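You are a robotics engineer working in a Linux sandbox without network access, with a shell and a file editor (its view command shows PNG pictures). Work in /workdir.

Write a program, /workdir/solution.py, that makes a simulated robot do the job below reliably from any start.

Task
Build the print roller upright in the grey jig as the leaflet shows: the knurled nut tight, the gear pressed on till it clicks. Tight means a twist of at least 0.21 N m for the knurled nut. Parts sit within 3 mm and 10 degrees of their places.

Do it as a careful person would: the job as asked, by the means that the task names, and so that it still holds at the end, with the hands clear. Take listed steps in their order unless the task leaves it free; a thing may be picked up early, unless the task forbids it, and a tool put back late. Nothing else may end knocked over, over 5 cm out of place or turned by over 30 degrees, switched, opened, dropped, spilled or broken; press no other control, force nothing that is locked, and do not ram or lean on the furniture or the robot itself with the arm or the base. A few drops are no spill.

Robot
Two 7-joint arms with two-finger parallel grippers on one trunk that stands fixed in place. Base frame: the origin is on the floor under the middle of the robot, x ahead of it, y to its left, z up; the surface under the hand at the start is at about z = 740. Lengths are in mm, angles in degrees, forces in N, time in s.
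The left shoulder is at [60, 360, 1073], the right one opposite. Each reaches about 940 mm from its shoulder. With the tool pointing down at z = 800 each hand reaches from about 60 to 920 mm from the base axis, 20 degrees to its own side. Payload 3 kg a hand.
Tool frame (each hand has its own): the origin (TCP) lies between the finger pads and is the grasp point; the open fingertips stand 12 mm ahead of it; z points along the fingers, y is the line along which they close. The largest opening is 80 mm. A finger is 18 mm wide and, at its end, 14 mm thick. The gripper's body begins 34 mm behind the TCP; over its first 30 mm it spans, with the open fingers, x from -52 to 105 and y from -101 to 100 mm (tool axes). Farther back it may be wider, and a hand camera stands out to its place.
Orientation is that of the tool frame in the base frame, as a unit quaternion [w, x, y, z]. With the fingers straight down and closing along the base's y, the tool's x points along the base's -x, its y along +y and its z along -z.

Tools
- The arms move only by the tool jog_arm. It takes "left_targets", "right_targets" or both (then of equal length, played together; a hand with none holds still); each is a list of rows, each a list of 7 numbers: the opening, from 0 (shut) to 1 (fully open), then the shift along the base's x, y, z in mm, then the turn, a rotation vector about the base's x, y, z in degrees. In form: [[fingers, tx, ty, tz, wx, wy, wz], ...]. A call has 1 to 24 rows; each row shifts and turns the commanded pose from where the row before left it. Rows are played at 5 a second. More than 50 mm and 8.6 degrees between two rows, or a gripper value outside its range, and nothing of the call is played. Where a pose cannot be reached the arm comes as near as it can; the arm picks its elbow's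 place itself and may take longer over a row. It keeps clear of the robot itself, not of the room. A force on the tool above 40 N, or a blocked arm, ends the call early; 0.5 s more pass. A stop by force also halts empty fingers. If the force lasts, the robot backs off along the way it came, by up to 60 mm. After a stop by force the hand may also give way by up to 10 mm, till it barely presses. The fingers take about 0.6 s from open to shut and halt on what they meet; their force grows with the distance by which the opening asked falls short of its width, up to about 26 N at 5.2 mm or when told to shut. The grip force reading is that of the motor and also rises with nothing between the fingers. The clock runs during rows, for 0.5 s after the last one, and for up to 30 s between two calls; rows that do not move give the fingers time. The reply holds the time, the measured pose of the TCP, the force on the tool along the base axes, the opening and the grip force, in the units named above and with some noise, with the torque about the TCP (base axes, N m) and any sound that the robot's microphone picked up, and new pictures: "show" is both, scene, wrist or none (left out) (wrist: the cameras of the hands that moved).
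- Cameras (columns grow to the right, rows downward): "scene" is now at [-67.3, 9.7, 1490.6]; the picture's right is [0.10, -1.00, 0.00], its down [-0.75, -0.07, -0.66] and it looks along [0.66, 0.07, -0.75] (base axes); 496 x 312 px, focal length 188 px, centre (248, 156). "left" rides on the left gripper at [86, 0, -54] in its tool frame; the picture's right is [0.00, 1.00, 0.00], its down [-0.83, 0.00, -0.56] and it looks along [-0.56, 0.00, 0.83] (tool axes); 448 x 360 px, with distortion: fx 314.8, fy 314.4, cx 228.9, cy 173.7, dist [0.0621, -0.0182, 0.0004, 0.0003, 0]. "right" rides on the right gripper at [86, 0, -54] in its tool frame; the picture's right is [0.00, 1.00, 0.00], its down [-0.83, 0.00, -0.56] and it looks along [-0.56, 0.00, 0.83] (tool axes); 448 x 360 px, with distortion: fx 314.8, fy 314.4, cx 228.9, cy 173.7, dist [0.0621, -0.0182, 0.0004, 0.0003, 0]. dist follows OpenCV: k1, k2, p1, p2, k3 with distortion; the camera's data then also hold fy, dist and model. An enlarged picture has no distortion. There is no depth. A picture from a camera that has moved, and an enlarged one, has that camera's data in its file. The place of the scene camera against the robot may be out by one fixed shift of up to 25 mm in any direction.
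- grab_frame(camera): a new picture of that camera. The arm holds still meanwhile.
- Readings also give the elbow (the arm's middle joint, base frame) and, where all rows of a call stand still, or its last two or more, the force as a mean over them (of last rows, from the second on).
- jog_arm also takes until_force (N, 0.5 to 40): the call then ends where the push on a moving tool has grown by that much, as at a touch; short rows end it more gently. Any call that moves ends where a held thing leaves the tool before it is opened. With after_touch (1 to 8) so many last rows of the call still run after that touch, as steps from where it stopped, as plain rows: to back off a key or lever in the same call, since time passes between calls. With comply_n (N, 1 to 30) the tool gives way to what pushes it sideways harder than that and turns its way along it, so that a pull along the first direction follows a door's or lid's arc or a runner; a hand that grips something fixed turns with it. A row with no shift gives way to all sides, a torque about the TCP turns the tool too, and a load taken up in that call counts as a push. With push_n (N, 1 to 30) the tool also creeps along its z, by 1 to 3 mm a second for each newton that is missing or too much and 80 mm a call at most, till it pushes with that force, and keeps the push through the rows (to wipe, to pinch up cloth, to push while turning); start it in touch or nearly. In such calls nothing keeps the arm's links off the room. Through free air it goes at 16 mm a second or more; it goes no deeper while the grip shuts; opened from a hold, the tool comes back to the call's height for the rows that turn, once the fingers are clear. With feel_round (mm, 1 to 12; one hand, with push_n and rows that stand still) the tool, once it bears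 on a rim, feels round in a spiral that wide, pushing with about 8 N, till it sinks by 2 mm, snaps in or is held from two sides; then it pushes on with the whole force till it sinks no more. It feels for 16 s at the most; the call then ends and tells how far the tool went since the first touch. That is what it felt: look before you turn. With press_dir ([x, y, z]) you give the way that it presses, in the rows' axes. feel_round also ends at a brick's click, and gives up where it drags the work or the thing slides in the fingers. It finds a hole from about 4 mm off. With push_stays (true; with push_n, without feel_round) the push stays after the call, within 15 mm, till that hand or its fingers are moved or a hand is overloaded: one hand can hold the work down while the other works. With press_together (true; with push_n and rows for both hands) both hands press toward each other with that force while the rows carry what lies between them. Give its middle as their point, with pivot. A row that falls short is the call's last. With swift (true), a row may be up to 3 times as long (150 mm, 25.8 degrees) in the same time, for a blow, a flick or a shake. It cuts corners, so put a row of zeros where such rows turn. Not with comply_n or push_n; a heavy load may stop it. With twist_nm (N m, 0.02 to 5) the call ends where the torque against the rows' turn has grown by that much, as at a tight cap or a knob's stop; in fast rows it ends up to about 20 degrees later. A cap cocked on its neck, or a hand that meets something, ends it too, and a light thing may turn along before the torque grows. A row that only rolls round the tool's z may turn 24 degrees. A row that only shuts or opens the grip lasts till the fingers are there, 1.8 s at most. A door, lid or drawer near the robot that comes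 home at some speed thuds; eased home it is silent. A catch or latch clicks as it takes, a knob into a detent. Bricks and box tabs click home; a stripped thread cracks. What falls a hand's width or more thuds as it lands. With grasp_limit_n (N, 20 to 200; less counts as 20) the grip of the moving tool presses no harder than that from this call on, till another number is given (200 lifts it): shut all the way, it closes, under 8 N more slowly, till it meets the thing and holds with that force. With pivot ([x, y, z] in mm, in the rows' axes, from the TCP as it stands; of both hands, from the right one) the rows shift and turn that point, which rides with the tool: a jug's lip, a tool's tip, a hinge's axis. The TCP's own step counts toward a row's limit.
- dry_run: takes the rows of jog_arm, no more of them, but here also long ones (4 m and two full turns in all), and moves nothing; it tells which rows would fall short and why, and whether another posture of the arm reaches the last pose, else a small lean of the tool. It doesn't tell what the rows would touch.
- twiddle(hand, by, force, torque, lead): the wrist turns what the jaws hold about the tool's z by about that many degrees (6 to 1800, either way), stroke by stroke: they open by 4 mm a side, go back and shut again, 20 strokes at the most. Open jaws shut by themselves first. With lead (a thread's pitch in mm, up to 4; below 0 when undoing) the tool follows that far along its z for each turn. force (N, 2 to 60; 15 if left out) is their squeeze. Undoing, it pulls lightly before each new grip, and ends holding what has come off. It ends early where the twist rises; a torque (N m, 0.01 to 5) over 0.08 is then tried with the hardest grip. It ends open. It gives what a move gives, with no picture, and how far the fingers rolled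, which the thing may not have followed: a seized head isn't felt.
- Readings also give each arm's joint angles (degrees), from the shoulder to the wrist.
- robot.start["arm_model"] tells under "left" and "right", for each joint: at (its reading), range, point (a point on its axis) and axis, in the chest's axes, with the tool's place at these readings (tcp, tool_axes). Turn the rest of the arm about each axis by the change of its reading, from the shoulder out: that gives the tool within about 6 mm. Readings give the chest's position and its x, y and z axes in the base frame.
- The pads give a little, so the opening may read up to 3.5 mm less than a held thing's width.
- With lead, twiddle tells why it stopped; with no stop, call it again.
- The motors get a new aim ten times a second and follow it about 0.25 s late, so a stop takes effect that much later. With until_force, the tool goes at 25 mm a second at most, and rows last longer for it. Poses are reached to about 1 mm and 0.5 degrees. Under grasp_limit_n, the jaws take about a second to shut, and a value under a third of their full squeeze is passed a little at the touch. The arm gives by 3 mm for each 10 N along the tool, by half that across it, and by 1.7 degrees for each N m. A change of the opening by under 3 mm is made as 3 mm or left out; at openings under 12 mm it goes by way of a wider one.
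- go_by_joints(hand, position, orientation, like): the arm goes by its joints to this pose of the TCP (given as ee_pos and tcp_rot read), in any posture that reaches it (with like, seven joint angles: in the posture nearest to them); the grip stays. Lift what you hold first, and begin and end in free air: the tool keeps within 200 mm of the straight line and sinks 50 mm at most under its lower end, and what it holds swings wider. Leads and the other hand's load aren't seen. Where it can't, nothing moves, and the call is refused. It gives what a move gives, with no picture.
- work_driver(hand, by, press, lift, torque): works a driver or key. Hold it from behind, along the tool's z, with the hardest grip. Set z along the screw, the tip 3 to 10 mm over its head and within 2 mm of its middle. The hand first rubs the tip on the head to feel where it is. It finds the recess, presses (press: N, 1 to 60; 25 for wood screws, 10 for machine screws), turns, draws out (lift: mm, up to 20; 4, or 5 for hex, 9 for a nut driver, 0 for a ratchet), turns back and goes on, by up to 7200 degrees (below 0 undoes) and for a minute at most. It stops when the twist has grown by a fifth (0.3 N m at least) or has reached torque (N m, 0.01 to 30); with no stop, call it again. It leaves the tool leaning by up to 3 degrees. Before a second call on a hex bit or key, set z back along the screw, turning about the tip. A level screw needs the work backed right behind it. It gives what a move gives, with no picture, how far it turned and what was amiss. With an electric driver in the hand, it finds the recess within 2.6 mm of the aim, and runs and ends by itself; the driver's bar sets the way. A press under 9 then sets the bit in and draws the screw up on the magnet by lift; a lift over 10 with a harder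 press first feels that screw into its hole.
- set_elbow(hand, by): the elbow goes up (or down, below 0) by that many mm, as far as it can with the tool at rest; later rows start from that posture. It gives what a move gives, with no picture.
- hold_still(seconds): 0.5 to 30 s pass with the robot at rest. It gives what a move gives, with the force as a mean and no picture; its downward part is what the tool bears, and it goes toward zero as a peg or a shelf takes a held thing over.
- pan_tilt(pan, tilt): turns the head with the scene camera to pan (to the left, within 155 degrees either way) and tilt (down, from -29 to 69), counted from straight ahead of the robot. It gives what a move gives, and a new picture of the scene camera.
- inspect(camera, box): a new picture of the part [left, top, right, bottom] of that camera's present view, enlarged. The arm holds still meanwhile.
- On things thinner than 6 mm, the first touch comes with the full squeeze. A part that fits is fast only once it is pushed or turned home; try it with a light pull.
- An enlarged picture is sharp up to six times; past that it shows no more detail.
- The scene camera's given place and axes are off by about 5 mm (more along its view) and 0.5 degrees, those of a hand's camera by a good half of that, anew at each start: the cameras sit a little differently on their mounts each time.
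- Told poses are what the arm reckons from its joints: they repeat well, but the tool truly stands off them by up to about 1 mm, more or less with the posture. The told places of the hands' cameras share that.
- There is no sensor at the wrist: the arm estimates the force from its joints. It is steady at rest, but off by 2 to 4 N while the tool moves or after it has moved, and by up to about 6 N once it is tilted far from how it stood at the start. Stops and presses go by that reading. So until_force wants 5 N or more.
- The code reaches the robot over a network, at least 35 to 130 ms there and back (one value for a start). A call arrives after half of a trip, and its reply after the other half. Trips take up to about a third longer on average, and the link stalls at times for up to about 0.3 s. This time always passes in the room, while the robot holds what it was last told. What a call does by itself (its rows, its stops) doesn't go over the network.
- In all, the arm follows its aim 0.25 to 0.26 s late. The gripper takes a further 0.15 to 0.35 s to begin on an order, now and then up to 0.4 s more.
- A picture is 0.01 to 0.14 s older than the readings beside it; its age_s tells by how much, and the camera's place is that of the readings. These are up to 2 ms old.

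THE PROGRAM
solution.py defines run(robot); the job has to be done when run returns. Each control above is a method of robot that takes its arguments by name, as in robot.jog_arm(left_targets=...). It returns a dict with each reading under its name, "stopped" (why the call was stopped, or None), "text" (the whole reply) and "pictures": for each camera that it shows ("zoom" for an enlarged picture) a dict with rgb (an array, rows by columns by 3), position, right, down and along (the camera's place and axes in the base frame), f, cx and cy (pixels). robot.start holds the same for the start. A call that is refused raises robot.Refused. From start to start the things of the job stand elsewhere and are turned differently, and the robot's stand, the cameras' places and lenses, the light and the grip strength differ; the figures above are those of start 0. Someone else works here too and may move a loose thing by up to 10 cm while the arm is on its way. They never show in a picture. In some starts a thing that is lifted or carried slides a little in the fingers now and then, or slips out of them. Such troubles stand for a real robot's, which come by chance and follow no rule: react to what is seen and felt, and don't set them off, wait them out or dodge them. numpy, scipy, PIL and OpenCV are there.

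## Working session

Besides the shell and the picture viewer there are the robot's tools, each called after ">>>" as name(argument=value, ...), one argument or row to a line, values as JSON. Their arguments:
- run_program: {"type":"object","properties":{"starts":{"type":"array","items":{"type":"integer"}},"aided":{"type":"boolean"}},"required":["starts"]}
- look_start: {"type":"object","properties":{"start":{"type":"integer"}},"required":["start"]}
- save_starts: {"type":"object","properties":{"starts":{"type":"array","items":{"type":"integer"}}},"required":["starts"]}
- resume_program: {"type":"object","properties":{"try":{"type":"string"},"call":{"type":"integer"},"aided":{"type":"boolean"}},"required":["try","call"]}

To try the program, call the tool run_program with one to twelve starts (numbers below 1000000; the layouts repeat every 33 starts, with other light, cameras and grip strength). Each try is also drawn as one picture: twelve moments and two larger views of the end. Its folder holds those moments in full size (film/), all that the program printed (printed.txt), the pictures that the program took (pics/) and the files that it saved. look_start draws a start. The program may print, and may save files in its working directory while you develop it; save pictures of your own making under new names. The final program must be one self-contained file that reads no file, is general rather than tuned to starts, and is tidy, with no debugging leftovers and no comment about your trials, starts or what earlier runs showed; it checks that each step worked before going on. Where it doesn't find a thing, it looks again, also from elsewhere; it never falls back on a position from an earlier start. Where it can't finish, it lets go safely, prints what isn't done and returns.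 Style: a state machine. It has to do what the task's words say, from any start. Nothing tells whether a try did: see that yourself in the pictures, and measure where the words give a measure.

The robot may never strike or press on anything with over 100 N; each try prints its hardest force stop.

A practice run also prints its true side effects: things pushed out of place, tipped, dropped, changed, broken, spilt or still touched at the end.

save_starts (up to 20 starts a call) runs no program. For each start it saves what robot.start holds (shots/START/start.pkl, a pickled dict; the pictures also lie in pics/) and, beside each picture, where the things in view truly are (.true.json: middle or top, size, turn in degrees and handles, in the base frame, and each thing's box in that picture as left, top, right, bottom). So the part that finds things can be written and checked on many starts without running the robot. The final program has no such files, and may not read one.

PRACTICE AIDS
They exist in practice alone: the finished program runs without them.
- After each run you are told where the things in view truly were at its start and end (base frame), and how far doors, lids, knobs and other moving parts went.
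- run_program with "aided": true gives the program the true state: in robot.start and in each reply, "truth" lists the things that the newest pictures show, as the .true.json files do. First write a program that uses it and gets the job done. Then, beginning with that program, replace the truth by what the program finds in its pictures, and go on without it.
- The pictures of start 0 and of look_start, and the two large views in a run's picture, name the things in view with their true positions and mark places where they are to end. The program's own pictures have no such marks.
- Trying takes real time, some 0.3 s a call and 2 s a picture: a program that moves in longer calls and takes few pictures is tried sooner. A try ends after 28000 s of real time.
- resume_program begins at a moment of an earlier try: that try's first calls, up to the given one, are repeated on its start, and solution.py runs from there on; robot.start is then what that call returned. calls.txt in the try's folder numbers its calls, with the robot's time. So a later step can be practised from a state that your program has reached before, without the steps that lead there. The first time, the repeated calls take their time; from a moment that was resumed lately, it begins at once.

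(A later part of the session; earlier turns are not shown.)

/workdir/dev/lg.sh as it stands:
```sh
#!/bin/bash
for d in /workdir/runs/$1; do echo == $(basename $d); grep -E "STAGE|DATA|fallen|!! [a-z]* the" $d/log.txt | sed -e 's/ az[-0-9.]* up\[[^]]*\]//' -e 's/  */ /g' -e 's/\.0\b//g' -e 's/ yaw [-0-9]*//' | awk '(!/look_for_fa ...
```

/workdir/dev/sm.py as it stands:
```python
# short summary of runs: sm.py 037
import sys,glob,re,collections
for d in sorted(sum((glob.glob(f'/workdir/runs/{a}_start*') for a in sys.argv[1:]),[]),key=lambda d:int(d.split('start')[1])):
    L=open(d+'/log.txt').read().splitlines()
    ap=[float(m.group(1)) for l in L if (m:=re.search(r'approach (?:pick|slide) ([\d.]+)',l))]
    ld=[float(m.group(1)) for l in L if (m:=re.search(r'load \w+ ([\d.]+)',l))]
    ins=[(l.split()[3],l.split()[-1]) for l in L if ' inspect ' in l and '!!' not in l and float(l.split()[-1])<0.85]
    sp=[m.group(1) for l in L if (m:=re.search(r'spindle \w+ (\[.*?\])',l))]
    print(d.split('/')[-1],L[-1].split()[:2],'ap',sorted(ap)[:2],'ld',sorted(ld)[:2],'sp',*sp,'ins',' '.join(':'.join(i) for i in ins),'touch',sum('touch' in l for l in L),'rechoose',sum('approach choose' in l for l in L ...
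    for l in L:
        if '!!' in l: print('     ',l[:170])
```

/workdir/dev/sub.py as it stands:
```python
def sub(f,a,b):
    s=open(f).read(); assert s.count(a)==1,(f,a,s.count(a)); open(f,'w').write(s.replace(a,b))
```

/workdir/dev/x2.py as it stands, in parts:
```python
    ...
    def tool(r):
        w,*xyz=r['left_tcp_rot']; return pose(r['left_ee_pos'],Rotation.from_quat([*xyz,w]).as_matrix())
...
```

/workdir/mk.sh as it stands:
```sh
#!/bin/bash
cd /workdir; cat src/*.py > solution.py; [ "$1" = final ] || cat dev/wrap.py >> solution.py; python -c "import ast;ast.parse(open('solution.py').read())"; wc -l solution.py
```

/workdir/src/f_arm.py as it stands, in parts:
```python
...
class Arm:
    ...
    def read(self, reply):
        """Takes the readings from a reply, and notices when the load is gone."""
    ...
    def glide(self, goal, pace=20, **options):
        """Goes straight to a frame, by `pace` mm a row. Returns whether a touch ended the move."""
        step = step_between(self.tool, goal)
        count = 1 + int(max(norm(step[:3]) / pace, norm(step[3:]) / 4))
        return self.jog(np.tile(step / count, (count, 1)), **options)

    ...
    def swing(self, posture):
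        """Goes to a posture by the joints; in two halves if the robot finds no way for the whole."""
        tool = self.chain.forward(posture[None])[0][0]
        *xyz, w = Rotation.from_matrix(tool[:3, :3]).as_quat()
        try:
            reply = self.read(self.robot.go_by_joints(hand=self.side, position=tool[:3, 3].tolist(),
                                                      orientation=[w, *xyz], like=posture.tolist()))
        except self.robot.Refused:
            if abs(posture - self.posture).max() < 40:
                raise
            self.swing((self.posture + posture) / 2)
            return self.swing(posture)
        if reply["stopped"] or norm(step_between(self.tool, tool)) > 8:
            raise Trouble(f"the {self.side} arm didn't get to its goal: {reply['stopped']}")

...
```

```bash
cd /workdir/runs; awk '($1>=338 && $1<=362)' 046_start37/log.txt | sed -e 's/  */ /g' -e "s/{'hand[^}]*}//" | cut -c1-200; grep -E "^ *(35[0-3])" 046_start37/calls.txt | cut -c1-330; for s in 37 44; do grep -E "spindle|twist_nm" 046_start$s/log.txt | sed -e 's/  */ /g' -e 's/(left hand): the torque grew by the amount asked//' | cut -c1-200; done
```

```text
338 688s travel left 2 [715. 185.4 963.6] [ 15 28 0 94 0 57 -75] [0 0 0 0 0 0 0] 0.1
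340 691s travel left 2 [714.7 185.6 922.2] [ 10 31 5 96 -3 51 -73] [0 0 0 0 0 0 0] 0.1
341 724s twiddle  {'fingers rolled': '360.0', 'strokes': '4'} [713.9, 185.7, 922.1] [0.7, -3.0, -0.1] [0.48, 0.07, 0.05]
342 725s travel left 2 [714.4 185.2 921.7] [ 10 31 5 96 -3 51 -73] [0 0 1 0 0 0 0] 0.1
343 756s twiddle  {'fingers rolled': '360.0', 'strokes': '4'} [714.6, 185.4, 922.2] [0.0, -0.5, 1.0] [0.22, 0.08, 0.06]
344 757s travel left 2 [714.8 185.4 921.7] [ 9 31 5 96 -4 52 -73] [-1 0 1 0 -1 0 0] 0.1
345 798s twiddle  {'fingers rolled': '360.0', 'strokes': '6'} [714.7, 185.3, 922.1] [-2.9, -0.4, -0.2] [0.28, -0.2, 0.1]
346 800s travel left 2 [714.5 185.1 921.7] [ 10 31 5 96 -3 52 -73] [-1 0 1 0 0 0 0] 0.1
347 850s twiddle  {'fingers rolled': '360.0', 'strokes': '7'} [714.6, 185.1, 922.1] [-1.5, -1.0, 0.7] [0.29, -0.12, 0.05]
348 851s travel left 2 [715.2 185.1 921.6] [ 10 31 5 96 -3 52 -73] [0 0 1 0 0 0 0] 0.1
349 880s twiddle  {'fingers rolled': '360.0', 'strokes': '4'} [713.5, 184.8, 922.0] [-1.2, 0.8, 0.8] [-0.05, -0.13, 0.02]
350 881s travel left 2 [715.1 184.7 921.8] [ 10 31 5 96 -3 52 -73] [0 0 0 0 0 0 0] 0.1
351 931s twiddle  {'fingers rolled': '360.0', 'strokes': '7'} [714.2, 185.3, 922.3] [0.3, -0.6, -1.1] [0.13, -0.05, 0.15]
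352 932s !! travel the left arm didn't get to its goal: None
355 937s travel left 2 [714.4 165.2 964.8] [ 25 41 1 75 -36 84 -53] [0 0 0 0 0 0 0] 0.1
357 938s inspect 10 [714.8 186. 903.3] az89.7 up[ 0. 0. 57.3] 0.98
358 940s travel left 2 [714.3 185.1 963.2] [ 14 28 0 94 0 57 -75] [-1 0 1 0 0 0 0] 0.1
360 943s travel left 2 [714.8 185.1 913.2] [ 10 32 5 96 -3 51 -73] [0 0 0 0 0 0 0] 0.1
361 976s twiddle  {'fingers rolled': '360.0', 'strokes': '4'} [713.9, 185.0, 913.0] [0.3, 0.3, -0.1] [0.09, 0.06, 0.14]
362 977s travel left 2 [714.7 185.2 912.5] [ 9 32 6 96 -4 51 -72] [-1 0 1 0 -1 0 0] 0.1
350 881.0 s go_by_joints
351 931.3 s twiddle
352 932.4 s go_by_joints
353 934.1 s jog_arm
99 244s choose 0 approach ('spindle', 'left', 'mount', -13.2, '[699.9 276.3 758.7] az-0.2 up[ -3.3 7.5 -56.7]') 12 2.7
113 276s spindle True [0.94, 0.75] [ 0.8 -0. 1.5] [-2.7 0.1 9.2] [713.9 186.1 877.9] az-160.1 up[-57.3 0.2 -0.7] true [714.0, 185.0, 880.0] yaw 1.0 tilt 1
466 1449s jog_arm {'twist_nm': 0.25} {'stopped': 'stopped in row 3 '} [714.6, 185.2, 913.6] [-0.7, 0.7, -0.3] [-0.06, -0.15, 0.14]
470 1454s jog_arm {'twist_nm': 0.3} {'stopped': 'stopped in row 3 '} [714.6, 185.5, 913.5] [-1.7, -0.6, -0.8] [0.18, -0.1, 0.06]
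474 1460s jog_arm {'twist_nm': 0.3} {'stopped': 'stopped in row 3 '} [714.6, 185.6, 913.4] [0.2, 0.4, 0.5] [0.07, -0.05, 0.1]
478 1466s jog_arm {'twist_nm': 0.35} {'stopped': 'stopped in row 3 '} [714.6, 185.8, 913.4] [-0.2, -1.5, 0.6] [0.35, -0.1, 0.21]
482 1472s jog_arm {'twist_nm': 0.35} {'stopped': 'stopped in row 4 '} [714.7, 184.8, 913.1] [0.1, -0.2, -0.3] [0.04, -0.09, 0.04]
486 1479s jog_arm {'twist_nm': 0.4} {'stopped': 'stopped in row 7 '} [714.8, 185.2, 913.0] [1.1, -0.7, 0.5] [0.14, 0.08, 0.35]
89 223s choose 0 seek ('spindle', 'left', 'mount', -9.5, '[764.1 369.8 771. ] az0.0 up[ -0. 12.4 -55.9]') 11 0.0
105 265s choose 0 approach ('spindle', 'left', 'mount', -9.4, '[729.8 333.6 761.4] az-22.9 up[ 1.8 12.8 -55.8]') 12 1.5
119 298s spindle True [0.95, 0.82] [-1.1 -0. 4.9] [-2.6 0.1 11.8] [765. 234.9 877.4] az-171.4 up[-57.3 -0.5 -0.7] true [765.0, 235.0, 880.0] yaw -1.0 tilt 1
479 1396s jog_arm {'twist_nm': 0.25} {'stopped': 'stopped in row 5 '} [765.4, 234.8, 913.0] [-1.3, -1.2, 0.9] [0.08, -0.12, 0.14]
483 1404s jog_arm {'twist_nm': 0.3} {'stopped': 'stopped in row 8 '} [765.4, 235.0, 912.9] [-1.0, -0.7, 0.5] [0.03, -0.03, 0.0]
487 1412s jog_arm {'twist_nm': 0.3} {'stopped': 'stopped in row 9 '} [765.4, 234.3, 912.8] [-0.1, -1.4, 0.4] [0.11, -0.04, 0.02]
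491 1419s jog_arm {'twist_nm': 0.35} {'stopped': 'stopped in row 10 '} [765.3, 235.0, 912.8] [-0.6, -1.6, -0.9] [0.04, -0.1, 0.04]
495 1427s jog_arm {'twist_nm': 0.35} {'stopped': 'stopped in row 11 '} [765.4, 235.0, 913.1] [0.3, -1.8, -0.4] [0.1, -0.07, 0.06]
499 1436s jog_arm {'twist_nm': 0.4} {'stopped': 'stopped in row 12 '} [765.3, 234.9, 913.2] [0.7, -2.1, 0.1] [0.18, 0.07, 0.15]
```

```bash
cd /workdir && python - <<'E'
import glob,re,sys
for f in sorted(glob.glob('runs/03[7-9]_start*/log.txt')):
    L=open(f).read(); print(re.findall(r"twist_nm': [\d.]+\} \{'stopped': 'stopped in row (\d+)",L).__repr__().replace("'",""),sum(map(float,re.findall(r"rolled': '([-\d.]+)",L))),end=' | ')
sys.path.insert(0,'dev')
from sub import sub
sub('src/f_arm.py','''        *xyz, w = Rotation.from_matrix(tool[:3, :3]).as_quat()
        try:''','''        *xyz, w = Rotation.from_matrix(tool[:3, :3]).as_quat()
        if abs(posture - self.posture).max() < 4:       # too little for go_by_joints
            return self.glide(tool)
        try:''')
E
./mk.sh
```

```text
[3, 3, 3, 13, 3, 4] 2172.0 | [] 0 | [5, 3, 5, 6, 5, 5] 2172.0 | [6, 7, 8, 9, 10, 10] 2182.0 | [4, 3, 4, 6, 6, 7] 2172.0 | [8, 3, 3, 10, 11, 14] 2182.0 | [7, 3, 9, 9, 10, 9] 2192.0 | [4, 4, 4, 4, 4, 5] 2171.0 | [4, 4, 5, 7, 6, 6] 2172.0 | [4, 3, 3, 3, 3, 4] 2178.0 | [4, 4, 4, 9, 12, 3] 2172.0 | [6, 3, 3, 4, 14, 3] 2197.0 | [4, 4, 3, 4, 4, 4] 2172.0 | [4, 3, 4, 3, 5, 5] 2172.0 | [11, 13, 3, 3, 3, 3] 2162.0 | [10, 11, 11, 12, 11] 2188.0 | [4, 5, 8, 9, 3, 9] 2188.0 | [10, 3, 11, 3, 12, 13] 2193.0 | [4, 3, 3, 3, 3, 3] 2198.0 | [4, 3, 3, 3, 3, 3] 2172.0 | [4, 4, 3, 3, 3, 3] 2182.0 | [4, 3, 4, 5, 6, 6] 2172.0 | [5, 3, 3, 3, 3, 16] 2172.0 | [9, 10, 10, 9, 12, 12] 2172.0 | [4, 3, 3, 3, 3, 3] 2172.0 | [3, 3, 3, 3, 3, 3] 2172.0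 | [4, 4, 4, 6, 7, 8] 2172.0 | [6, 8, 3, 3, 8, 3] 2182.0 | [6, 3, 8, 3, 4, 9] 2182.0 | 1481 solution.py
```

>>> run_program(
  starts=[60,39],
  aided=true,
)

```text
start 60: the program ran to its end; ended at 978 s after 420 calls; force stops 0; side effects: none; picture: runs/047_start60/film.png
truly, at the start (base frame, mm): square spindle middle [713.0, 320.0, 769.0], turned 0.0 degrees; bearer disc middle [466.0, 67.0, 744.0], turned -111.0 degrees; red print ring middle [316.0, 403.0, 750.0], turned -91.0 degrees; white spacer middle [509.0, 330.0, 744.0], turned 133.0 degrees; blue print ring middle [577.0, 163.0, 750.0], turned 97.0 degrees; white spacer middle [660.0, 260.0, 744.0], turned -48.0 degrees; red print ring middle [838.0, 92.0, 750.0], turned 0.0 degrees; white spacer middle [855.0, 8.0, 744.0], turned 141.0 degrees; blue print ring middle [675.0, 42.0, 750.0], turned -18.0 degrees; bearer disc middle [336.0, 37.0, 744.0], turned -6.0 degrees; knurled nut middle [436.0, 448.0, 746.0], turned 116.0 degrees; black drive gear middle [549.0, 240.0, 745.0], turned 32.0 degrees; leaflet middle [715.0, 479.0, 873.0], turned 0.0 degrees
truly, at the end (base frame, mm): square spindle middle [715.0, 185.0, 840.0], turned 1.0 degrees; bearer disc middle [715.0, 184.0, 895.0], turned -91.0 degrees; red print ring middle [715.0, 185.0, 794.0], turned -178.0 degrees; blue print ring middle [715.0, 185.0, 823.0], turned 91.0 degrees; red print ring middle [715.0, 184.0, 852.0], turned 90.0 degrees; blue print ring middle [715.0, 185.0, 881.0], turned -1.0 degrees; bearer disc middle [715.0, 185.0, 780.0], turned 1.0 degrees; knurled nut middle [715.0, 185.0, 905.0], turned -103.0 degrees; black drive gear middle [715.0, 185.0, 921.0], turned 16.0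 degrees
pick: the fingers don't get down beside the red ring
approach: the red ring isn't where it was
The print roller is built.

start 39: the program ran to its end; ended at 1020 s after 444 calls; force stops 0; side effects: none; picture: runs/047_start39/film.png
truly, at the start (base frame, mm): square spindle middle [713.0, 320.0, 769.0], turned 0.0 degrees; bearer disc middle [326.0, -29.0, 744.0], turned 166.0 degrees; red print ring middle [519.0, 116.0, 750.0], turned 150.0 degrees; white spacer middle [478.0, 409.0, 744.0], turned 60.0 degrees; blue print ring middle [418.0, 57.0, 750.0], turned -48.0 degrees; white spacer middle [666.0, 36.0, 744.0], turned 1.0 degrees; red print ring middle [943.0, 306.0, 750.0], turned -111.0 degrees; white spacer middle [834.0, 188.0, 744.0], turned -11.0 degrees; blue print ring middle [825.0, 109.0, 750.0], turned 138.0 degrees; bearer disc middle [389.0, 173.0, 744.0], turned -85.0 degrees; knurled nut middle [748.0, 6.0, 746.0], turned 12.0 degrees; black drive gear middle [625.0, 257.0, 745.0], turned 108.0 degrees; leaflet middle [759.0, 475.0, 873.0], turned -2.0 degrees
truly, at the end (base frame, mm): square spindle middle [715.0, 185.0, 840.0], turned 0.0 degrees; bearer disc middle [715.0, 185.0, 895.0], turned 86.0 degrees; red print ring middle [715.0, 185.0, 852.0], turned 177.0 degrees; blue print ring middle [715.0, 185.0, 881.0], turned -94.0 degrees; red print ring middle [715.0, 185.0, 794.0], turned -91.0 degrees; blue print ring middle [715.0, 185.0, 823.0], turned 178.0 degrees; bearer disc middle [715.0, 185.0, 780.0], turned -91.0 degrees; knurled nut middle [715.0, 185.0, 905.0], turned -35.0 degrees; black drive gear middle [715.0, 185.0, 921.0], turned 106.0 degrees
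approach: the red ring isn't where it was
pick: the fingers closed to 0 mm, not on the white spacer
The print roller is built.
```

```bash
cd /workdir; python dev/sm.py 047; dev/lg.sh "047_*" 25
```

```text
047_start39 ['444', '1020s'] ap [0.82, 0.85] ld [0.72, 0.81] sp [0.89, 0.87] ins  touch 4 rechoose 0 tw 7 6 heard ['thud', 'snap']
      81 215s !! approach the red ring isn't where it was
      195 429s !! grip the fingers closed to 0 mm, not on the white spacer
047_start60 ['420', '978s'] ap [0.71, 0.82] ld [0.85, 0.85] sp [0.88, 0.89] ins 1:0.79 touch 4 rechoose 0 tw 7 6 heard ['snap']
      205 429s !! approach the red ring isn't where it was
== 047_start39
61 fallen read_print red ring 0.92 flat 0.92 [943.1 304.8 751.3] fern 0.01 0.12 true [943, 306, 750] tilt 0
81 fallen measure_again red ring 0.15 flat 0.12 [837.9 272.9 762.5] true [839, 231, 806] tilt 28
81 !! approach the red ring isn't where it was
195 !! grip the fingers closed to 0 mm, not on the white spacer
268 fallen read_print red ring 0.97 flat 1 [519.2 117.1 751.5] fern 0.73 0.50 true [519, 116, 750] tilt 0
== 047_start60
62 fallen measure_again spindle 0.71 flat 0.71 [716.2 319.7 771.1] true [713, 320, 769] tilt 90
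205 fallen measure_again red ring 0.18 flat 0.21 [587.5 -84.3 751.8] true [572, -130, 750] tilt 0
205 !! approach the red ring isn't where it was
```

```bash
cd /workdir; ls; wc -l src/*.py; cat mk.sh; cat src/g_job.py
```

```text
dev
mk.sh
pics
runs
shots
solution.py
src
start0
   74 src/a_base.py
  157 src/b_view.py
   14 src/c_find.py
  317 src/d_things.py
  103 src/e_body.py
  182 src/f_arm.py
  562 src/g_job.py
 1409 total
#!/bin/bash
cd /workdir; cat src/*.py > solution.py; [ "$1" = final ] || cat dev/wrap.py >> solution.py; python -c "import ast;ast.parse(open('solution.py').read())"; wc -l solution.py


# ---------------------------------------------------------------- ways to hold the tool

SLANT = 40          # of the fingers that thread a part, so that the spindle passes in front of the palm
HIGH = 1070         # a height at which the hands are over everything
INWARD = np.array([-1, -0.8, 0])        # toward the robot and away from the leaflet


def aimed_at(place, ways):
    """For each way (toward, slant, height) to hold the tool, its frame with a place in the middle of its picture."""
    tools = np.array([pose(Z * height, lean(toward, slant)) for toward, slant, height in ways])
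    sights, eyes = (tools @ CAMERA_MOUNT)[:, :3, 2:].transpose(2, 0, 1)
    return shifted(tools, place - eyes - sights * ((place - eyes) / sights[:, 2:])[:, 2:])


def opening_for(kind):
    return kind.width + (22 if kind is SPINDLE else 14)


def depth_below(axes, opening):
    """How far the hand and its padding reach below the TCP."""
    return (hand_points(opening) @ [*-axes[2, :3], 1]).max()


def over(thing, toward, slant, short=0.0, lift=0.0):
    """The tool's frame for a grasp of a part: at its middle, or with the fingertips just over what it lies on."""
    axes = lean(toward, slant)
    height = max(depth_below(axes, opening_for(thing.kind)) - thing.depth, 0) + lift
    return pose(thing.place + Z * height - turn(Z, toward) @ X * short, axes)


def landing(frame):
    """For a part with this frame on the tool: the slant at which it can be set down, and its tilt then."""
    upright = heading((-frame[2, 2], frame[0, 2]))
    return next((wrap(upright + tilt), abs(tilt)) for tilt in (0, 90, -90, 180) if -42 < wrap(upright + tilt) < 62)


def mounting_grasps(thing, side):
    """The grasps in which a thing can go straight onto the roller from a side, and what speaks against each."""
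    kind, yaw = thing.kind, heading(thing.frame[:, 0])
    if kind is SPINDLE:
        rolls = span(30, 2.5)
        tools = nudged(thing.frame, grid(0, 0, 0, 180 + rolls, 0, 0)) @ pose(-2 * Z)
        tools[:, 2, 3] = [max(tool[2, 3], TABLE + depth_below(tool, opening_for(kind))) for tool in tools]
        return tools, abs(rolls) / 1.5
    if kind in (NUT, GEAR):
        tools = [over(thing, yaw + toward, 0, lift=1.5) for toward in range(9, 360, 18)]
    else:
        tools = [over(thing, yaw + toward, SLANT, short=2) for toward in range(0, 360, kind.period or 15)]
    return np.array(tools), np.array([abs(wrap(heading(tool[:, 0]) - side)) / 60 for tool in tools])


def any_grasps(thing):
    """The grasps in which a part can be moved elsewhere and turned toward upright, and what speaks against each."""
    downhill = heading(thing.frame[:, 2])
    towards = [downhill + aside for aside in range(0, 360, 10)
               if abs(lean(downhill + aside, 0)[:, 1] @ thing.frame[:3, 2]) < 0.2]
    # Each is a slant, how far short of the middle and how much higher the fingers grasp, and a drawback.
    grasps = [(0, 0, 1.5, 0.1), (15, 0, 0.5, 0.3), (28, 0, 0, 0.6), (40, 2, 0, 1.4), (45, thing.kind.height, 0, 3)]
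    if thing.tilt > LEVEL:
        grasps += [(0, 0, 9, 1), (-15, 0, 6, 1), (28, 0, 6, 1.2),
                   (-32, 0, 0, 1), (-37, -5, 0, 2), (58, 5, 0, 1), (53, 5, 0, 2)]
    ways = np.array([(toward, *grasp) for toward in towards for grasp in grasps])
    tools = np.array([over(thing, *way) for way in ways[:, :4]])
    tilts = np.array([landing(frame)[1] for frame in inv(tools) @ thing.frame])
    return tools, ways[:, 4] + tilts / 10 + 15 * abs(tools[:, :3, 1] @ thing.frame[:3, 2])


def hooks(thing, opening):
    """The tool's frames with the edge of one fingertip in a part's hole."""
    return np.array([pose(thing.place + Z * (thing.kind.height - 3), lean(toward, slant) @ turn(X, -side * roll))
                     @ pose((9, side * (opening / 2 + 7), -12))
                     for toward, slant, side, roll in grid(span(40, 10), (30, 36, 42), (1, -1), (0, 8))])


def best_pull(thing, tool, opening, solids, slack=0.0):
    """The most useful shift that the hand can make with a part on its fingertip."""
    rim = np.insert(circle(thing.kind.width, -thing.kind.height)[:, 0], 3, 2, axis=1)
    points = np.concatenate([padded(tool, hand_points(opening)), padded(thing.frame, rim)])
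    ways, pulls = turn(Z, np.arange(180, 271, 15)[:, None]) @ X, [np.zeros(3)]
    for length in range(0, 101, 10):
        if len(ways):
            ways = ways[gaps(solids, padded(pose(length * ways), points)).min(1) > -slack]
            pulls += list(length * ways)
    return max(pulls, key=INWARD.dot)


def squared(thing, frame):
    """A thing with the one of its look-alike frames whose x is nearest to that of another frame."""
    yaw, period = heading(frame[:3, 0] @ thing.frame[:3, :3]), thing.kind.period
    return Thing(thing.kind, thing.frame @ pose(axes=turn(Z, yaw - wrap(yaw, period) if period else yaw)), thing.read)


@dataclass
class Plan:
    thing: Thing
    arm: Arm
    tool: np.ndarray    # where the hand takes hold
    opening: float
    purpose: str        # "mount", "set aside" or "slide"
    mark: float         # how easy it is; -inf if it is impossible


def best_of(plans):
    return max(plans, key=lambda plan: plan.mark)


# ---------------------------------------------------------------- the state machine

class Job:
    """Each state is a method that does one step, checks it and returns the next state."""

    STATIONS = ((400, 320), (400, 0), (620, 0), (840, 0), (840, 300), (620, 320))
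    MORE_STATIONS = ((510, 430), (330, 420), (330, 160), (330, -130), (510, -150), (730, -150), (900, 150), (680, 160))
    FEELING = ((0, 0, 0), (0, 0, 0), (0, 2, 0), (0, -2, 0), (2, 0, 0), (-2, 0, 0), (0, 0, 4), (0, 0, -4))   # x, y, yaw
    MOST_TROUBLES, MOST_PLANS = 30, 90

    def __init__(self, robot):
        self.robot, self.bench = robot, Bench()
        self.left = Arm(robot, "left", pose((400, 280, 1100), lean(90, 0)))
        self.right = Arm(robot, "right", pose((400, -430, 1100), lean(180, 0)))
        self.arm = self.right       # the one at work
        self.plan = None
        self.tried = []             # the tool's frames of the plans that were begun
        self.lost = []              # the kinds that were sought in vain; they are sought again when their turn comes
        self.thread_left = THREAD   # how far the nut has still to go down
        self.fastened = set()       # the kinds that were turned tight or clicked home

    def run(self):
        state, troubles = self.prepare, 0
        while state:
            try:
                state = state()
            except (Trouble, self.robot.Refused) as trouble:
                print(f"{state.__name__}: {trouble}")
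                troubles += 1
                state = None if state == self.give_up else self.recover if troubles < self.MOST_TROUBLES else self.give_up
        left = [kind.name for kind in BUILD[self.bench.built:]]
        print(f"Not done: {', '.join(left)}" if left else "The print roller is built.")

    # moving and seeing

    def go(self, arm, goal):
        """Takes an arm to a frame, once the other one is out of its way."""
        other = self.left if arm is self.right else self.right
        if self.arm is other:
            other.travel(other.rest, self.bench.solids() + arm.solids())
            self.arm = arm
        arm.travel(goal, self.bench.solids() + other.solids())

    def over_jig(self, height, back=0):
        """The tool's frame over the jig, slanted as it is to thread a part."""
        return self.bench.jig @ pose(Z * height, turn(Z, self.bench.toward)) @ pose(-X * back, lean(0, SLANT))

    def go_to_any(self, tools, drawbacks):
        """Takes the left hand to the best of some frames. Returns whether it reaches any."""
        marks = self.left.rate(tools, OPEN, self.bench.solids(), lift=0) - drawbacks
        marks -= 0.01 * norm(step_between(self.left.tool, tools)[:, 3:], axis=1)
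        if marks.max() > -np.inf:
            self.go(self.left, tools[marks.argmax()])
        return marks.max() > -np.inf

    def look_down_at(self, place):
        """A view from high up of a place on the table; None if the left hand can't get one."""
        ways = grid(range(0, 360, 45), (34, 20, 5), HIGH)
        return self.left.look() if self.go_to_any(aimed_at((*place[:2], TABLE), ways), -0.2 * ways[:, 1]) else None

    def look_for_fallen(self, view, kind):
        """Looks closely at what, in the present view, might be a thing that leans or stands on its edge."""
        frames = [frame for frame in suspects(TopView(view), kind) if not self.bench.explains(view, frame[:3, 3])]
        for frame in frames[:4]:
            zoom = self.left.look_closely(frame[:3, 3], 110 if kind is SPINDLE else 50)
            frame, share = measure_fallen(zoom, kind, frame)
            whole = zoom.shows(apply(frame, kind.outline[:, 0])).mean() > 0.9
            edge_on = abs(unit(zoom.place - frame[:3, 3]) @ frame[:3, 2]) < 0.22
            if share > 0.72 and whole and not edge_on and tinted(zoom, kind, frame) > (0.2 if kind in RINGS else 0.5):
                return self.bench.things.append(Thing(kind, frame))

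    def measure_load(self):
        """Sees how a part really sits between the fingers. Returns whether it was seen."""
        arm, kind = self.arm, self.arm.load.kind
        view = arm.look()
        frame = arm.tool @ arm.load.frame
        for nudges in (grid(span(9, 1), span(1, 1), span(9, 1), 0, span(4, 4), 0),
                       grid(span(1, 0.5), span(1, 0.5), span(1, 1), 0, 0, span(8, 1) if kind.period else 0)):
            frame, _ = search([view], edges_in_view(view, kind, frame), frame, nudges, 0.8)
        spread = (3, 1, 3, 0.5, 3, 3 * bool(kind.period))
        frame, share = settle([view], edges_in_view(view, kind, frame), frame, spread, (1.2, 0.7, 0.5))
        if share > 0.7 * kind.proof:
            arm.load.frame = inv(arm.tool) @ frame
        return share > 0.7 * kind.proof

    def measure_spindle(self):
        """Sees with the other hand's camera how the held spindle stands to the socket. Returns whether it was seen."""
        left, right, jig = self.left, self.right, self.bench.jig
        solids, middle = self.bench.solids() + left.solids(), jig[:3, 3] + 75 * Z
        ways = grid((-90, -105, -120), (-25, -32), (1000, 1040, 1080))
        tools = aimed_at(middle, ways)
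        right.travel(tools[np.argmax(right.rate(tools, OPEN, solids, lift=0) + ways @ [0.2, 0, -0.01])], solids)
        view = right.look_closely(middle, 110)
        right.travel(right.rest, solids)
        seen, _ = search([view], JIG.outline, jig, grid(span(10, 0.5), 0, span(10, 0.5), 0, 0, 0), 0.8)
        seen, jig_share = settle([view], JIG.outline, seen, (2, 0, 2, 0, 0, 0), (1, 0.5))
        view.place = view.place + (jig - seen)[:3, 3]
        outline, frame = SPINDLE.outline @ turn(X, -90), left.tool @ left.load.frame
        frame, _ = search([view], outline, frame, grid(span(14, 1), 0, span(10, 1), 0, span(15, 0.75), 0), 1.0)
        frame, share = settle([view], outline, frame, (2, 0, 2, 0, 2, 0), (1.2, 0.7, 0.5))
        if min(share, jig_share) > 0.5:
            left.load.frame = inv(left.tool) @ frame
        return min(share, jig_share) > 0.5

    # planning

    def choice(self, thing, arm, tools, drawbacks, opening, purpose, solids):
        """The plan with the best of some frames of the tool. Those that were tried before count for less."""
        repeats = sum(norm(step_between(tried, tools), axis=1) < 20 for tried in self.tried)
        marks = arm.rate(tools, opening, solids) - drawbacks - 3 * repeats
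        return Plan(thing, arm, tools[marks.argmax()], opening, purpose, marks.max())

    def to_mount(self, thing, without=(), built=None):
        """The best way to take a thing straight to the roller."""
        if thing.kind in PARTS and thing.tilt > LEVEL:
            return Plan(thing, self.left, thing.frame, OPEN, "mount", -np.inf)
        return self.choice(thing, self.left, *mounting_grasps(thing, self.bench.toward), opening_for(thing.kind),
                           "mount", self.bench.solids([thing, *without], built))

    def to_move(self, thing, without=(), built=None):
        """The best way to get a part to a better place: in the fingers or, where that is hard, by sliding it."""
        solids, grasps = self.bench.solids([thing, *without], built), any_grasps(thing)
        plans = [self.choice(thing, arm, grasps[0], grasps[1] + bother, opening_for(thing.kind), "set aside", solids)
                 for arm, bother in ((self.left, 6), (self.right, 10))]
        for opening in (25, 45, 60, 75) if best_of(plans).mark < -16 and abs(thing.frame[2, 2]) > 0.9 else ():
            tools = hooks(thing, opening)
            gains = np.array([best_pull(thing, tool, opening, solids) @ INWARD for tool in tools])
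            drawbacks = np.where(gains > 15, 24 - gains / 12, np.inf)
            plans.append(self.choice(thing, self.left, tools, drawbacks, opening, "slide", solids))
        return best_of(plans)

    def plans(self):
        """What might be taken next, in order of preference."""
        bench, kind, planners = self.bench, BUILD[self.bench.built], (self.to_mount, self.to_move)
        parts = [thing for thing in bench.things if thing.kind in PARTS]
        early = [self.to_move(part) for part in parts if kind is SPINDLE and part.place[0] > bench.jig[0, 3] - 100]
        for plan in sorted(early, key=lambda plan: -plan.mark):     # first what the standing roller would shut in
            if all(plan.mark > planner(plan.thing, built=len(BUILD)).mark + 1 for planner in planners):
                yield plan
        ways = list(itertools.product(planners[:1] if kind is SPINDLE else planners, bench.of_kind(kind)))
        yield best_of(planner(thing) for planner, thing in ways)
        for planner, thing in ways:         # at last the neighbours that are in the hand's way
            plan = planner(thing, without=parts)
            hand = padded(plan.tool, hand_points(plan.opening))
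            for other in parts:
                if plan.mark > -np.inf and other is not thing and gaps(other.solids, hand).min() <= 0:
                    yield self.to_move(other)

    def free_place(self):
        """The tool's frame that sets the held part down, as nearly upright as can be, where it is easy to take."""
        arm, kind, solids = self.arm, self.arm.load.kind, self.bench.solids(built=len(BUILD))
        slant, tilt = landing(arm.load.frame)
        planner, easy = (self.to_move, -4 - tilt / 10) if tilt else (self.to_mount, -4)
< truncated lines 281-286 >
...      space = norm(places[:, None] - others, axis=-1).min(1)
        merit = np.minimum(space, 130) - 0.1 * norm(places - arm.tool[:3, 3], axis=1)
        for place in places[space > 70][np.argsort(-merit[space > 70])]:
            tools = shifted(leans, place)
            marks = arm.rate(tools, opening_for(kind), solids)
            marks -= 0.02 * norm(step_between(arm.tool, tools)[:, 3:], axis=1)
            for best in np.argsort(-marks)[:8 if tilt else 4]:
                thing = Thing(kind, tools[best] @ arm.load.frame)
                if marks[best] > -np.inf and planner(thing, built=len(BUILD)).mark > easy:
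                    return tools[best]
        raise Trouble(f"there is no free place for the {kind.name}")

    # the states

    def prepare(self):
        for arm in (self.left, self.right):
            arm.rise(HIGH)
        return self.survey

    def survey(self):
        """Looks over the whole table for the jig, the leaflet and the loose things."""
        bench, views = self.bench, []
        for stations in (self.STATIONS, self.MORE_STATIONS):
            views += filter(None, map(self.look_down_at, stations))
            jigs = (frame for view in reversed(views) for frame in find(TopView(view), JIG))
            bench.jig = next(jigs, None)
            bench.leaflet = None if bench.jig is None else find_leaflet(views, bench.jig)
            if bench.leaflet is not None:
                for view in views:
                    bench.notice(view)
                return self.locate_socket
        raise Trouble("the jig and the leaflet aren't both in sight")

    def locate_socket(self):
        """Measures the socket where the camera will see the held parts, so that its errors cancel."""
        bench, sides = self.bench, (90, -90, 0)
        tools = np.array([bench.jig @ pose(45 * Z, lean(toward, SLANT)) @ pose(-30 * Z) for toward in sides])
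        bench.toward = sides[np.argmax(self.left.rate(tools, OPEN, bench.solids(), lift=130) - [0, 0.3, 3])]
        for height in (110, 30):
            self.go(self.left, self.over_jig(height))
            frame, share = measure(self.left.look(), JIG, bench.jig)
            if share < 0.8 * JIG.proof:
                bench.leaflet = None
                raise Trouble("the jig isn't where it was seen")
            bench.jig = frame
        self.left.rise(bench.jig[2, 3] + 110)
        return self.choose

    def seek(self):
        """Looks for what is missing, from where it was lost outward: first lying flat, then also fallen askew."""
        bench, lost_at = self.bench, self.arm.tool[:2, 3]
        for stations, fallen_too in ((self.STATIONS, False), (self.STATIONS + self.MORE_STATIONS, True)):
            places = sorted([lost_at, *stations], key=lambda place: norm(place - lost_at))
            for view in filter(None, map(self.look_down_at, places)):
                bench.notice(view)
                for kind in bench.missing() if fallen_too else ():
                    self.look_for_fallen(view, kind)
                if not bench.missing():
                    return self.choose
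        self.lost = bench.missing()
        print(f"Not found: {', '.join(kind.name for kind in self.lost)}")
        return self.choose if bench.of_kind(BUILD[bench.built]) else self.give_up

    def choose(self):
        if self.bench.built == len(BUILD):
            return self.withdraw
        if set(self.bench.missing()) - set(self.lost) or not self.bench.of_kind(BUILD[self.bench.built]):
            return self.seek
        self.plan = next((plan for plan in self.plans() if plan.mark > -np.inf), None)
        if self.plan is None or len(self.tried) > self.MOST_PLANS:
            print(f"No hand can get at the {BUILD[self.bench.built].name}.")
            return self.give_up
        if self.plan.thing.kind in RINGS and not self.plan.thing.read:
            return self.read_print
        self.tried.append(self.plan.tool)
        return self.approach

    def read_print(self):
        """Sees from the ferns on a ring's rim which is its upper side, from up to three directions."""
        ring = self.plan.thing
        for towards in heading(self.left.tool[:, 0]) + np.arange(-45, 300, 30).reshape(3, 4):
            tools = aimed_at(ring.place, grid(towards, (-12, 0, 30), (950, 1010, HIGH)))
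            eyes = (tools @ CAMERA_MOUNT)[:, :3, 3]
            steepness = abs(unit(eyes - ring.place) @ ring.frame[:3, 2])
            hidden = [self.bench.hides(eye, ring.place) for eye in eyes]
            if self.go_to_any(tools, np.where(hidden, np.inf, 10 * steepness + norm(eyes - ring.place, axis=1) / 100)):
                view = self.left.look_closely(ring.place, 45)
                frame, _ = measure_fallen(view, ring.kind, ring.frame)
                upright, flipped = fern_match(view, frame), fern_match(view, frame @ FLIP)
                if max(upright, flipped) > max(0.55, min(upright, flipped) + 0.12):
                    ring.frame = ring.frame if upright > flipped else ring.frame @ FLIP
                    break
        ring.read = True
        return self.choose

    def approach(self):
        """Goes over the thing and sees that it and its neighbours still lie as planned."""
        plan, arm, bench = self.plan, self.plan.arm, self.bench
        self.go(arm, shifted(plan.tool, Z * HOVER))
        view = arm.look()
        planned, seen = plan.thing, measure_again(view, plan.thing)
        bench.notice(view)
        bench.forget(planned)
        if seen is None:
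            raise Trouble(f"the {planned.kind.name} isn't where it was")
        plan.thing = squared(seen, planned.frame)
        bench.things.append(plan.thing)
        if plan.purpose == "mount":
            plan.tool = plan.thing.frame @ inv(planned.frame) @ plan.tool
        else:
            plan.tool = shifted(plan.tool, seen.place - planned.place - Z * (seen.depth - planned.depth))
        room = gaps(bench.solids([plan.thing]), padded(plan.tool, hand_points(plan.opening))).min()
        swung = seen.frame[:3, 2] @ planned.frame[:3, 2] < 0.94 or norm(step_between(arm.tool, plan.tool)[3:]) > 10
        if room < -1.5 or swung:
            return self.choose
        arm.set_fingers(plan.opening)
        arm.glide(shifted(plan.tool, Z * 45))
        return self.slide if plan.purpose == "slide" else self.pick

    def slide(self):
        """Draws a part that can't be grasped toward the robot, with a fingertip in its hole."""
        arm, thing = self.arm, self.plan.thing
        if arm.feel(shifted(self.plan.tool, -7 * Z), force=6, pace=1.5) > 13:
            raise Trouble(f"the fingertip doesn't get down to the {thing.kind.name}")
        pull = best_pull(thing, self.plan.tool, arm.opening, self.bench.solids([thing]), slack=1.5)
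        arm.glide(shifted(arm.tool, pull), pace=4)
        thing.frame = shifted(thing.frame, pull)
        arm.rise(arm.tool[2, 3] + HOVER)
        arm.set_fingers(OPEN)
        self.bench.notice(arm.look())
        if norm(pull) < 10:
            raise Trouble(f"the {thing.kind.name} is hemmed in")
        return self.choose

    def pick(self):
        plan, arm = self.plan, self.arm
        if arm.feel(plan.tool) > 3.5:
            raise Trouble(f"the fingers don't get down beside the {plan.thing.kind.name}")
        self.bench.things.remove(plan.thing)
        arm.grip(squared(plan.thing, plan.tool))
        arm.glide(shifted(plan.tool, Z * HOVER), pace=12)
        return self.mount if plan.purpose == "mount" else self.set_aside

    def set_aside(self):
        """Sets a part down on a free place, or the spindle back where it lay."""
        arm, kind = self.arm, self.arm.load.kind
        tool = self.plan.tool if kind is SPINDLE else self.free_place()
        self.go(arm, shifted(tool, Z * HOVER))
        if arm.feel(tool) > 12:
            raise Trouble(f"something lies where the {kind.name} was to go")
        thing = Thing(kind, tool @ arm.load.frame)
        thing.frame[2, 3] = TABLE + thing.depth
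        self.bench.things.append(self.plan.thing if kind is SPINDLE else thing)
        arm.set_fingers(opening_for(kind))
        arm.rise(tool[2, 3] + HOVER)
        arm.set_fingers(OPEN)
        return self.choose

    def mount(self):
        """Lowers the spindle into its socket or a part onto the spindle, feeling around where it meets a rim."""
        arm, kind, tip = self.left, self.left.load.kind, self.bench.jig[2, 3] + TIP
        seat = self.bench.seat(self.bench.built)
        free = -FOOT if kind is SPINDLE else tip + kind.height - seat[2, 3]
        # It is lowered to `aim` mm over its seat, and is on its way home once it is within `enough`.
        aim, enough = {SPINDLE: (0, 5), NUT: (6, 14.5), GEAR: (0, 6)}.get(kind, (1.5, 6))
        arm.heard = ""
        for x, y, yaw in self.FEELING:
            self.go(arm, shifted(seat, Z * (free + 20)) @ inv(arm.load.frame))
            if not (self.measure_spindle() if kind is SPINDLE else self.measure_load()):
                raise Trouble(f"the {kind.name} doesn't sit well in the fingers")
            tool = shifted(yawed(seat, yaw) @ inv(arm.load.frame), (x, y, 0))
            barred = 0 if kind is SPINDLE else max(tip - 95 - tool[2, 3], 0)        # by the camera's bracket
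            arm.glide(shifted(tool, Z * (free + 6)))
            if aim + arm.feel(shifted(tool, Z * (aim + barred))) < enough:
                break
            arm.rise(tool[2, 3] + free + 20)
        else:
            raise Trouble(f"the {kind.name} doesn't go on")
        arm.set_fingers(OPEN)
        if kind is SPINDLE:
            arm.glide(arm.tool @ pose((20, 0, -50)))
        else:
            arm.rise(tip + 35)
        return self.inspect

    def around_nut(self, height=0):
        """The tool's frame with the fingers around the nut, which stands at some height over its seat."""
        return self.bench.seat(self.bench.built) @ pose(Z * (NUT.height + 2 + height), lean(0, 0))

    def screw_down(self):
        """Turns the nut until it meets the disc. Where it binds too early, it is turned back to find the thread."""
        arm = self.left
        self.go(arm, self.around_nut(50))
        arm.glide(self.around_nut(THREAD))
        for _ in range(12):
            arm.travel(self.around_nut(max(self.thread_left, 0)), solids=[])
            reply = arm.read(self.robot.twiddle(hand=arm.side, by=360, torque=0.2, lead=LEAD))
            self.thread_left -= LEAD * reply["fingers rolled"] / 360
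            if self.thread_left < (4 if reply["stopped"] else -4):
                return self.tighten
            if reply["stopped"]:
                arm.read(self.robot.twiddle(hand=arm.side, by=-180, lead=-LEAD))
                arm.set_fingers(OPEN)
                self.thread_left = min(self.thread_left + LEAD / 2, THREAD)
        raise Trouble("the nut binds on its thread")

    def tighten(self):
        """Turns the nut with the hardest grip against ever more twist, well beyond the twist that is asked for."""
        arm, held = self.left, 0
        for twist in (0.25, 0.3, 0.3, 0.35, 0.35, 0.4):
            arm.set_fingers(opening_for(NUT))
            arm.travel(self.around_nut(), solids=[])
            arm.set_fingers(0)
            held += arm.jog(np.tile([0, 0, 0, 0, 0, -2], (20, 1)), twist_nm=twist)
        arm.glide(yawed(arm.tool, 4.5))     # the roller goes back to the middle of its play in the socket
        if held < 3 and self.thread_left < -4:
            return self.take_off_nut
        arm.set_fingers(OPEN)
        arm.rise(self.bench.jig[2, 3] + TIP + 35)
        if held < 4:
            raise Trouble("the nut doesn't get tight")
        self.fastened.add(NUT)
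        return self.inspect

    def take_off_nut(self):
        """Lifts off a nut that spins freely. Its thread doesn't take this way up, so it is to be turned over."""
        arm, self.thread_left = self.left, THREAD
        arm.grip(Thing(NUT, self.bench.seat(self.bench.built) @ FLIP))
        if arm.feel(shifted(arm.tool, 15 * Z)) > 5:
            arm.set_fingers(OPEN)
            raise Trouble("the nut neither gets tight nor comes off")
        arm.glide(shifted(arm.tool, 40 * Z), pace=5)
        return self.set_aside

    def press(self):
        """Presses the gear home with the fingertips, one on each side of the pin."""
        arm = self.left
        top = self.bench.seat(self.bench.built) @ pose(Z * (GEAR.height + 12), lean(0, 0))
        self.go(arm, shifted(top, 30 * Z))
        arm.set_fingers(13)
        arm.glide(shifted(top, 8 * Z))
        for force in (22, 30, 36):
            if "snap" not in arm.heard:
                arm.glide(shifted(top, -Z * force), pace=1.5, until_force=force)
                arm.glide(shifted(top, 8 * Z))
        arm.glide(shifted(top, 30 * Z))
        arm.set_fingers(OPEN)
        if "snap" not in arm.heard:
            raise Trouble("the gear doesn't click")
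        self.fastened.add(GEAR)
        return self.inspect

    def inspect(self):
        """Sees from above whether the thing of this step sits where it belongs."""
        kind = BUILD[self.bench.built]
        seat = shifted(self.bench.jig, COLLAR * Z) if kind is SPINDLE else self.bench.seat(self.bench.built)
        rim = circle(28) if kind is SPINDLE else kind.outline[norm(kind.outline[:, 0, :2], axis=1) > 12]
        self.go(self.left, self.over_jig(TIP + 35, back=20))
        view = self.left.look_closely(seat[:3, 3], 36)
        loose = kind in {NUT, GEAR} - self.fastened
        heights, yaws = (0, 3, 6, 9) if loose else 0, span(9, 1.5) if kind is GEAR else 0
        frame, _ = search([view], rim, seat, grid(span(3.5, 0.5), span(3.5, 0.5), heights, 0, 0, yaws), 0.6)
        frame, share = settle([view], rim, frame, (1, 1, 2, 0, 0, 2 * (kind is GEAR)), (1, 0.7), slack=0.55)
        *aside, above = (frame - seat)[:3, 3]
        if share < 0.45 or norm(aside) > 5 or not -6 < above < 0.035 * view.depth(seat[:3, 3]) + THREAD * loose:
            print(f"The {kind.name} isn't on the roller.")
        elif loose:
            return self.screw_down if kind is NUT else self.press
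        else:
            self.bench.built += 1
        return self.choose

    def recover(self):
        """Gets the hand clear after a trouble, and goes on from what it then holds and sees."""
        arm, bench = self.arm, self.bench
        if bench.leaflet is None:
            return self.prepare
        at_roller = norm((arm.tool - bench.jig)[:2, 3]) < 40
        arm.rise(bench.jig[2, 3] + TIP + 45 if at_roller else TABLE + 20 + HOVER)
        if arm.load:
            return self.set_aside
        arm.set_fingers(OPEN)
        return self.inspect if at_roller and bench.built < len(BUILD) else self.choose

    def give_up(self):
        """Sets down what is held and takes the hands away."""
        if self.arm.load:
            self.set_aside()
        return self.withdraw()

    def withdraw(self):
        self.go(self.arm, self.arm.rest)


def run(robot):
    Job(robot).run()
```

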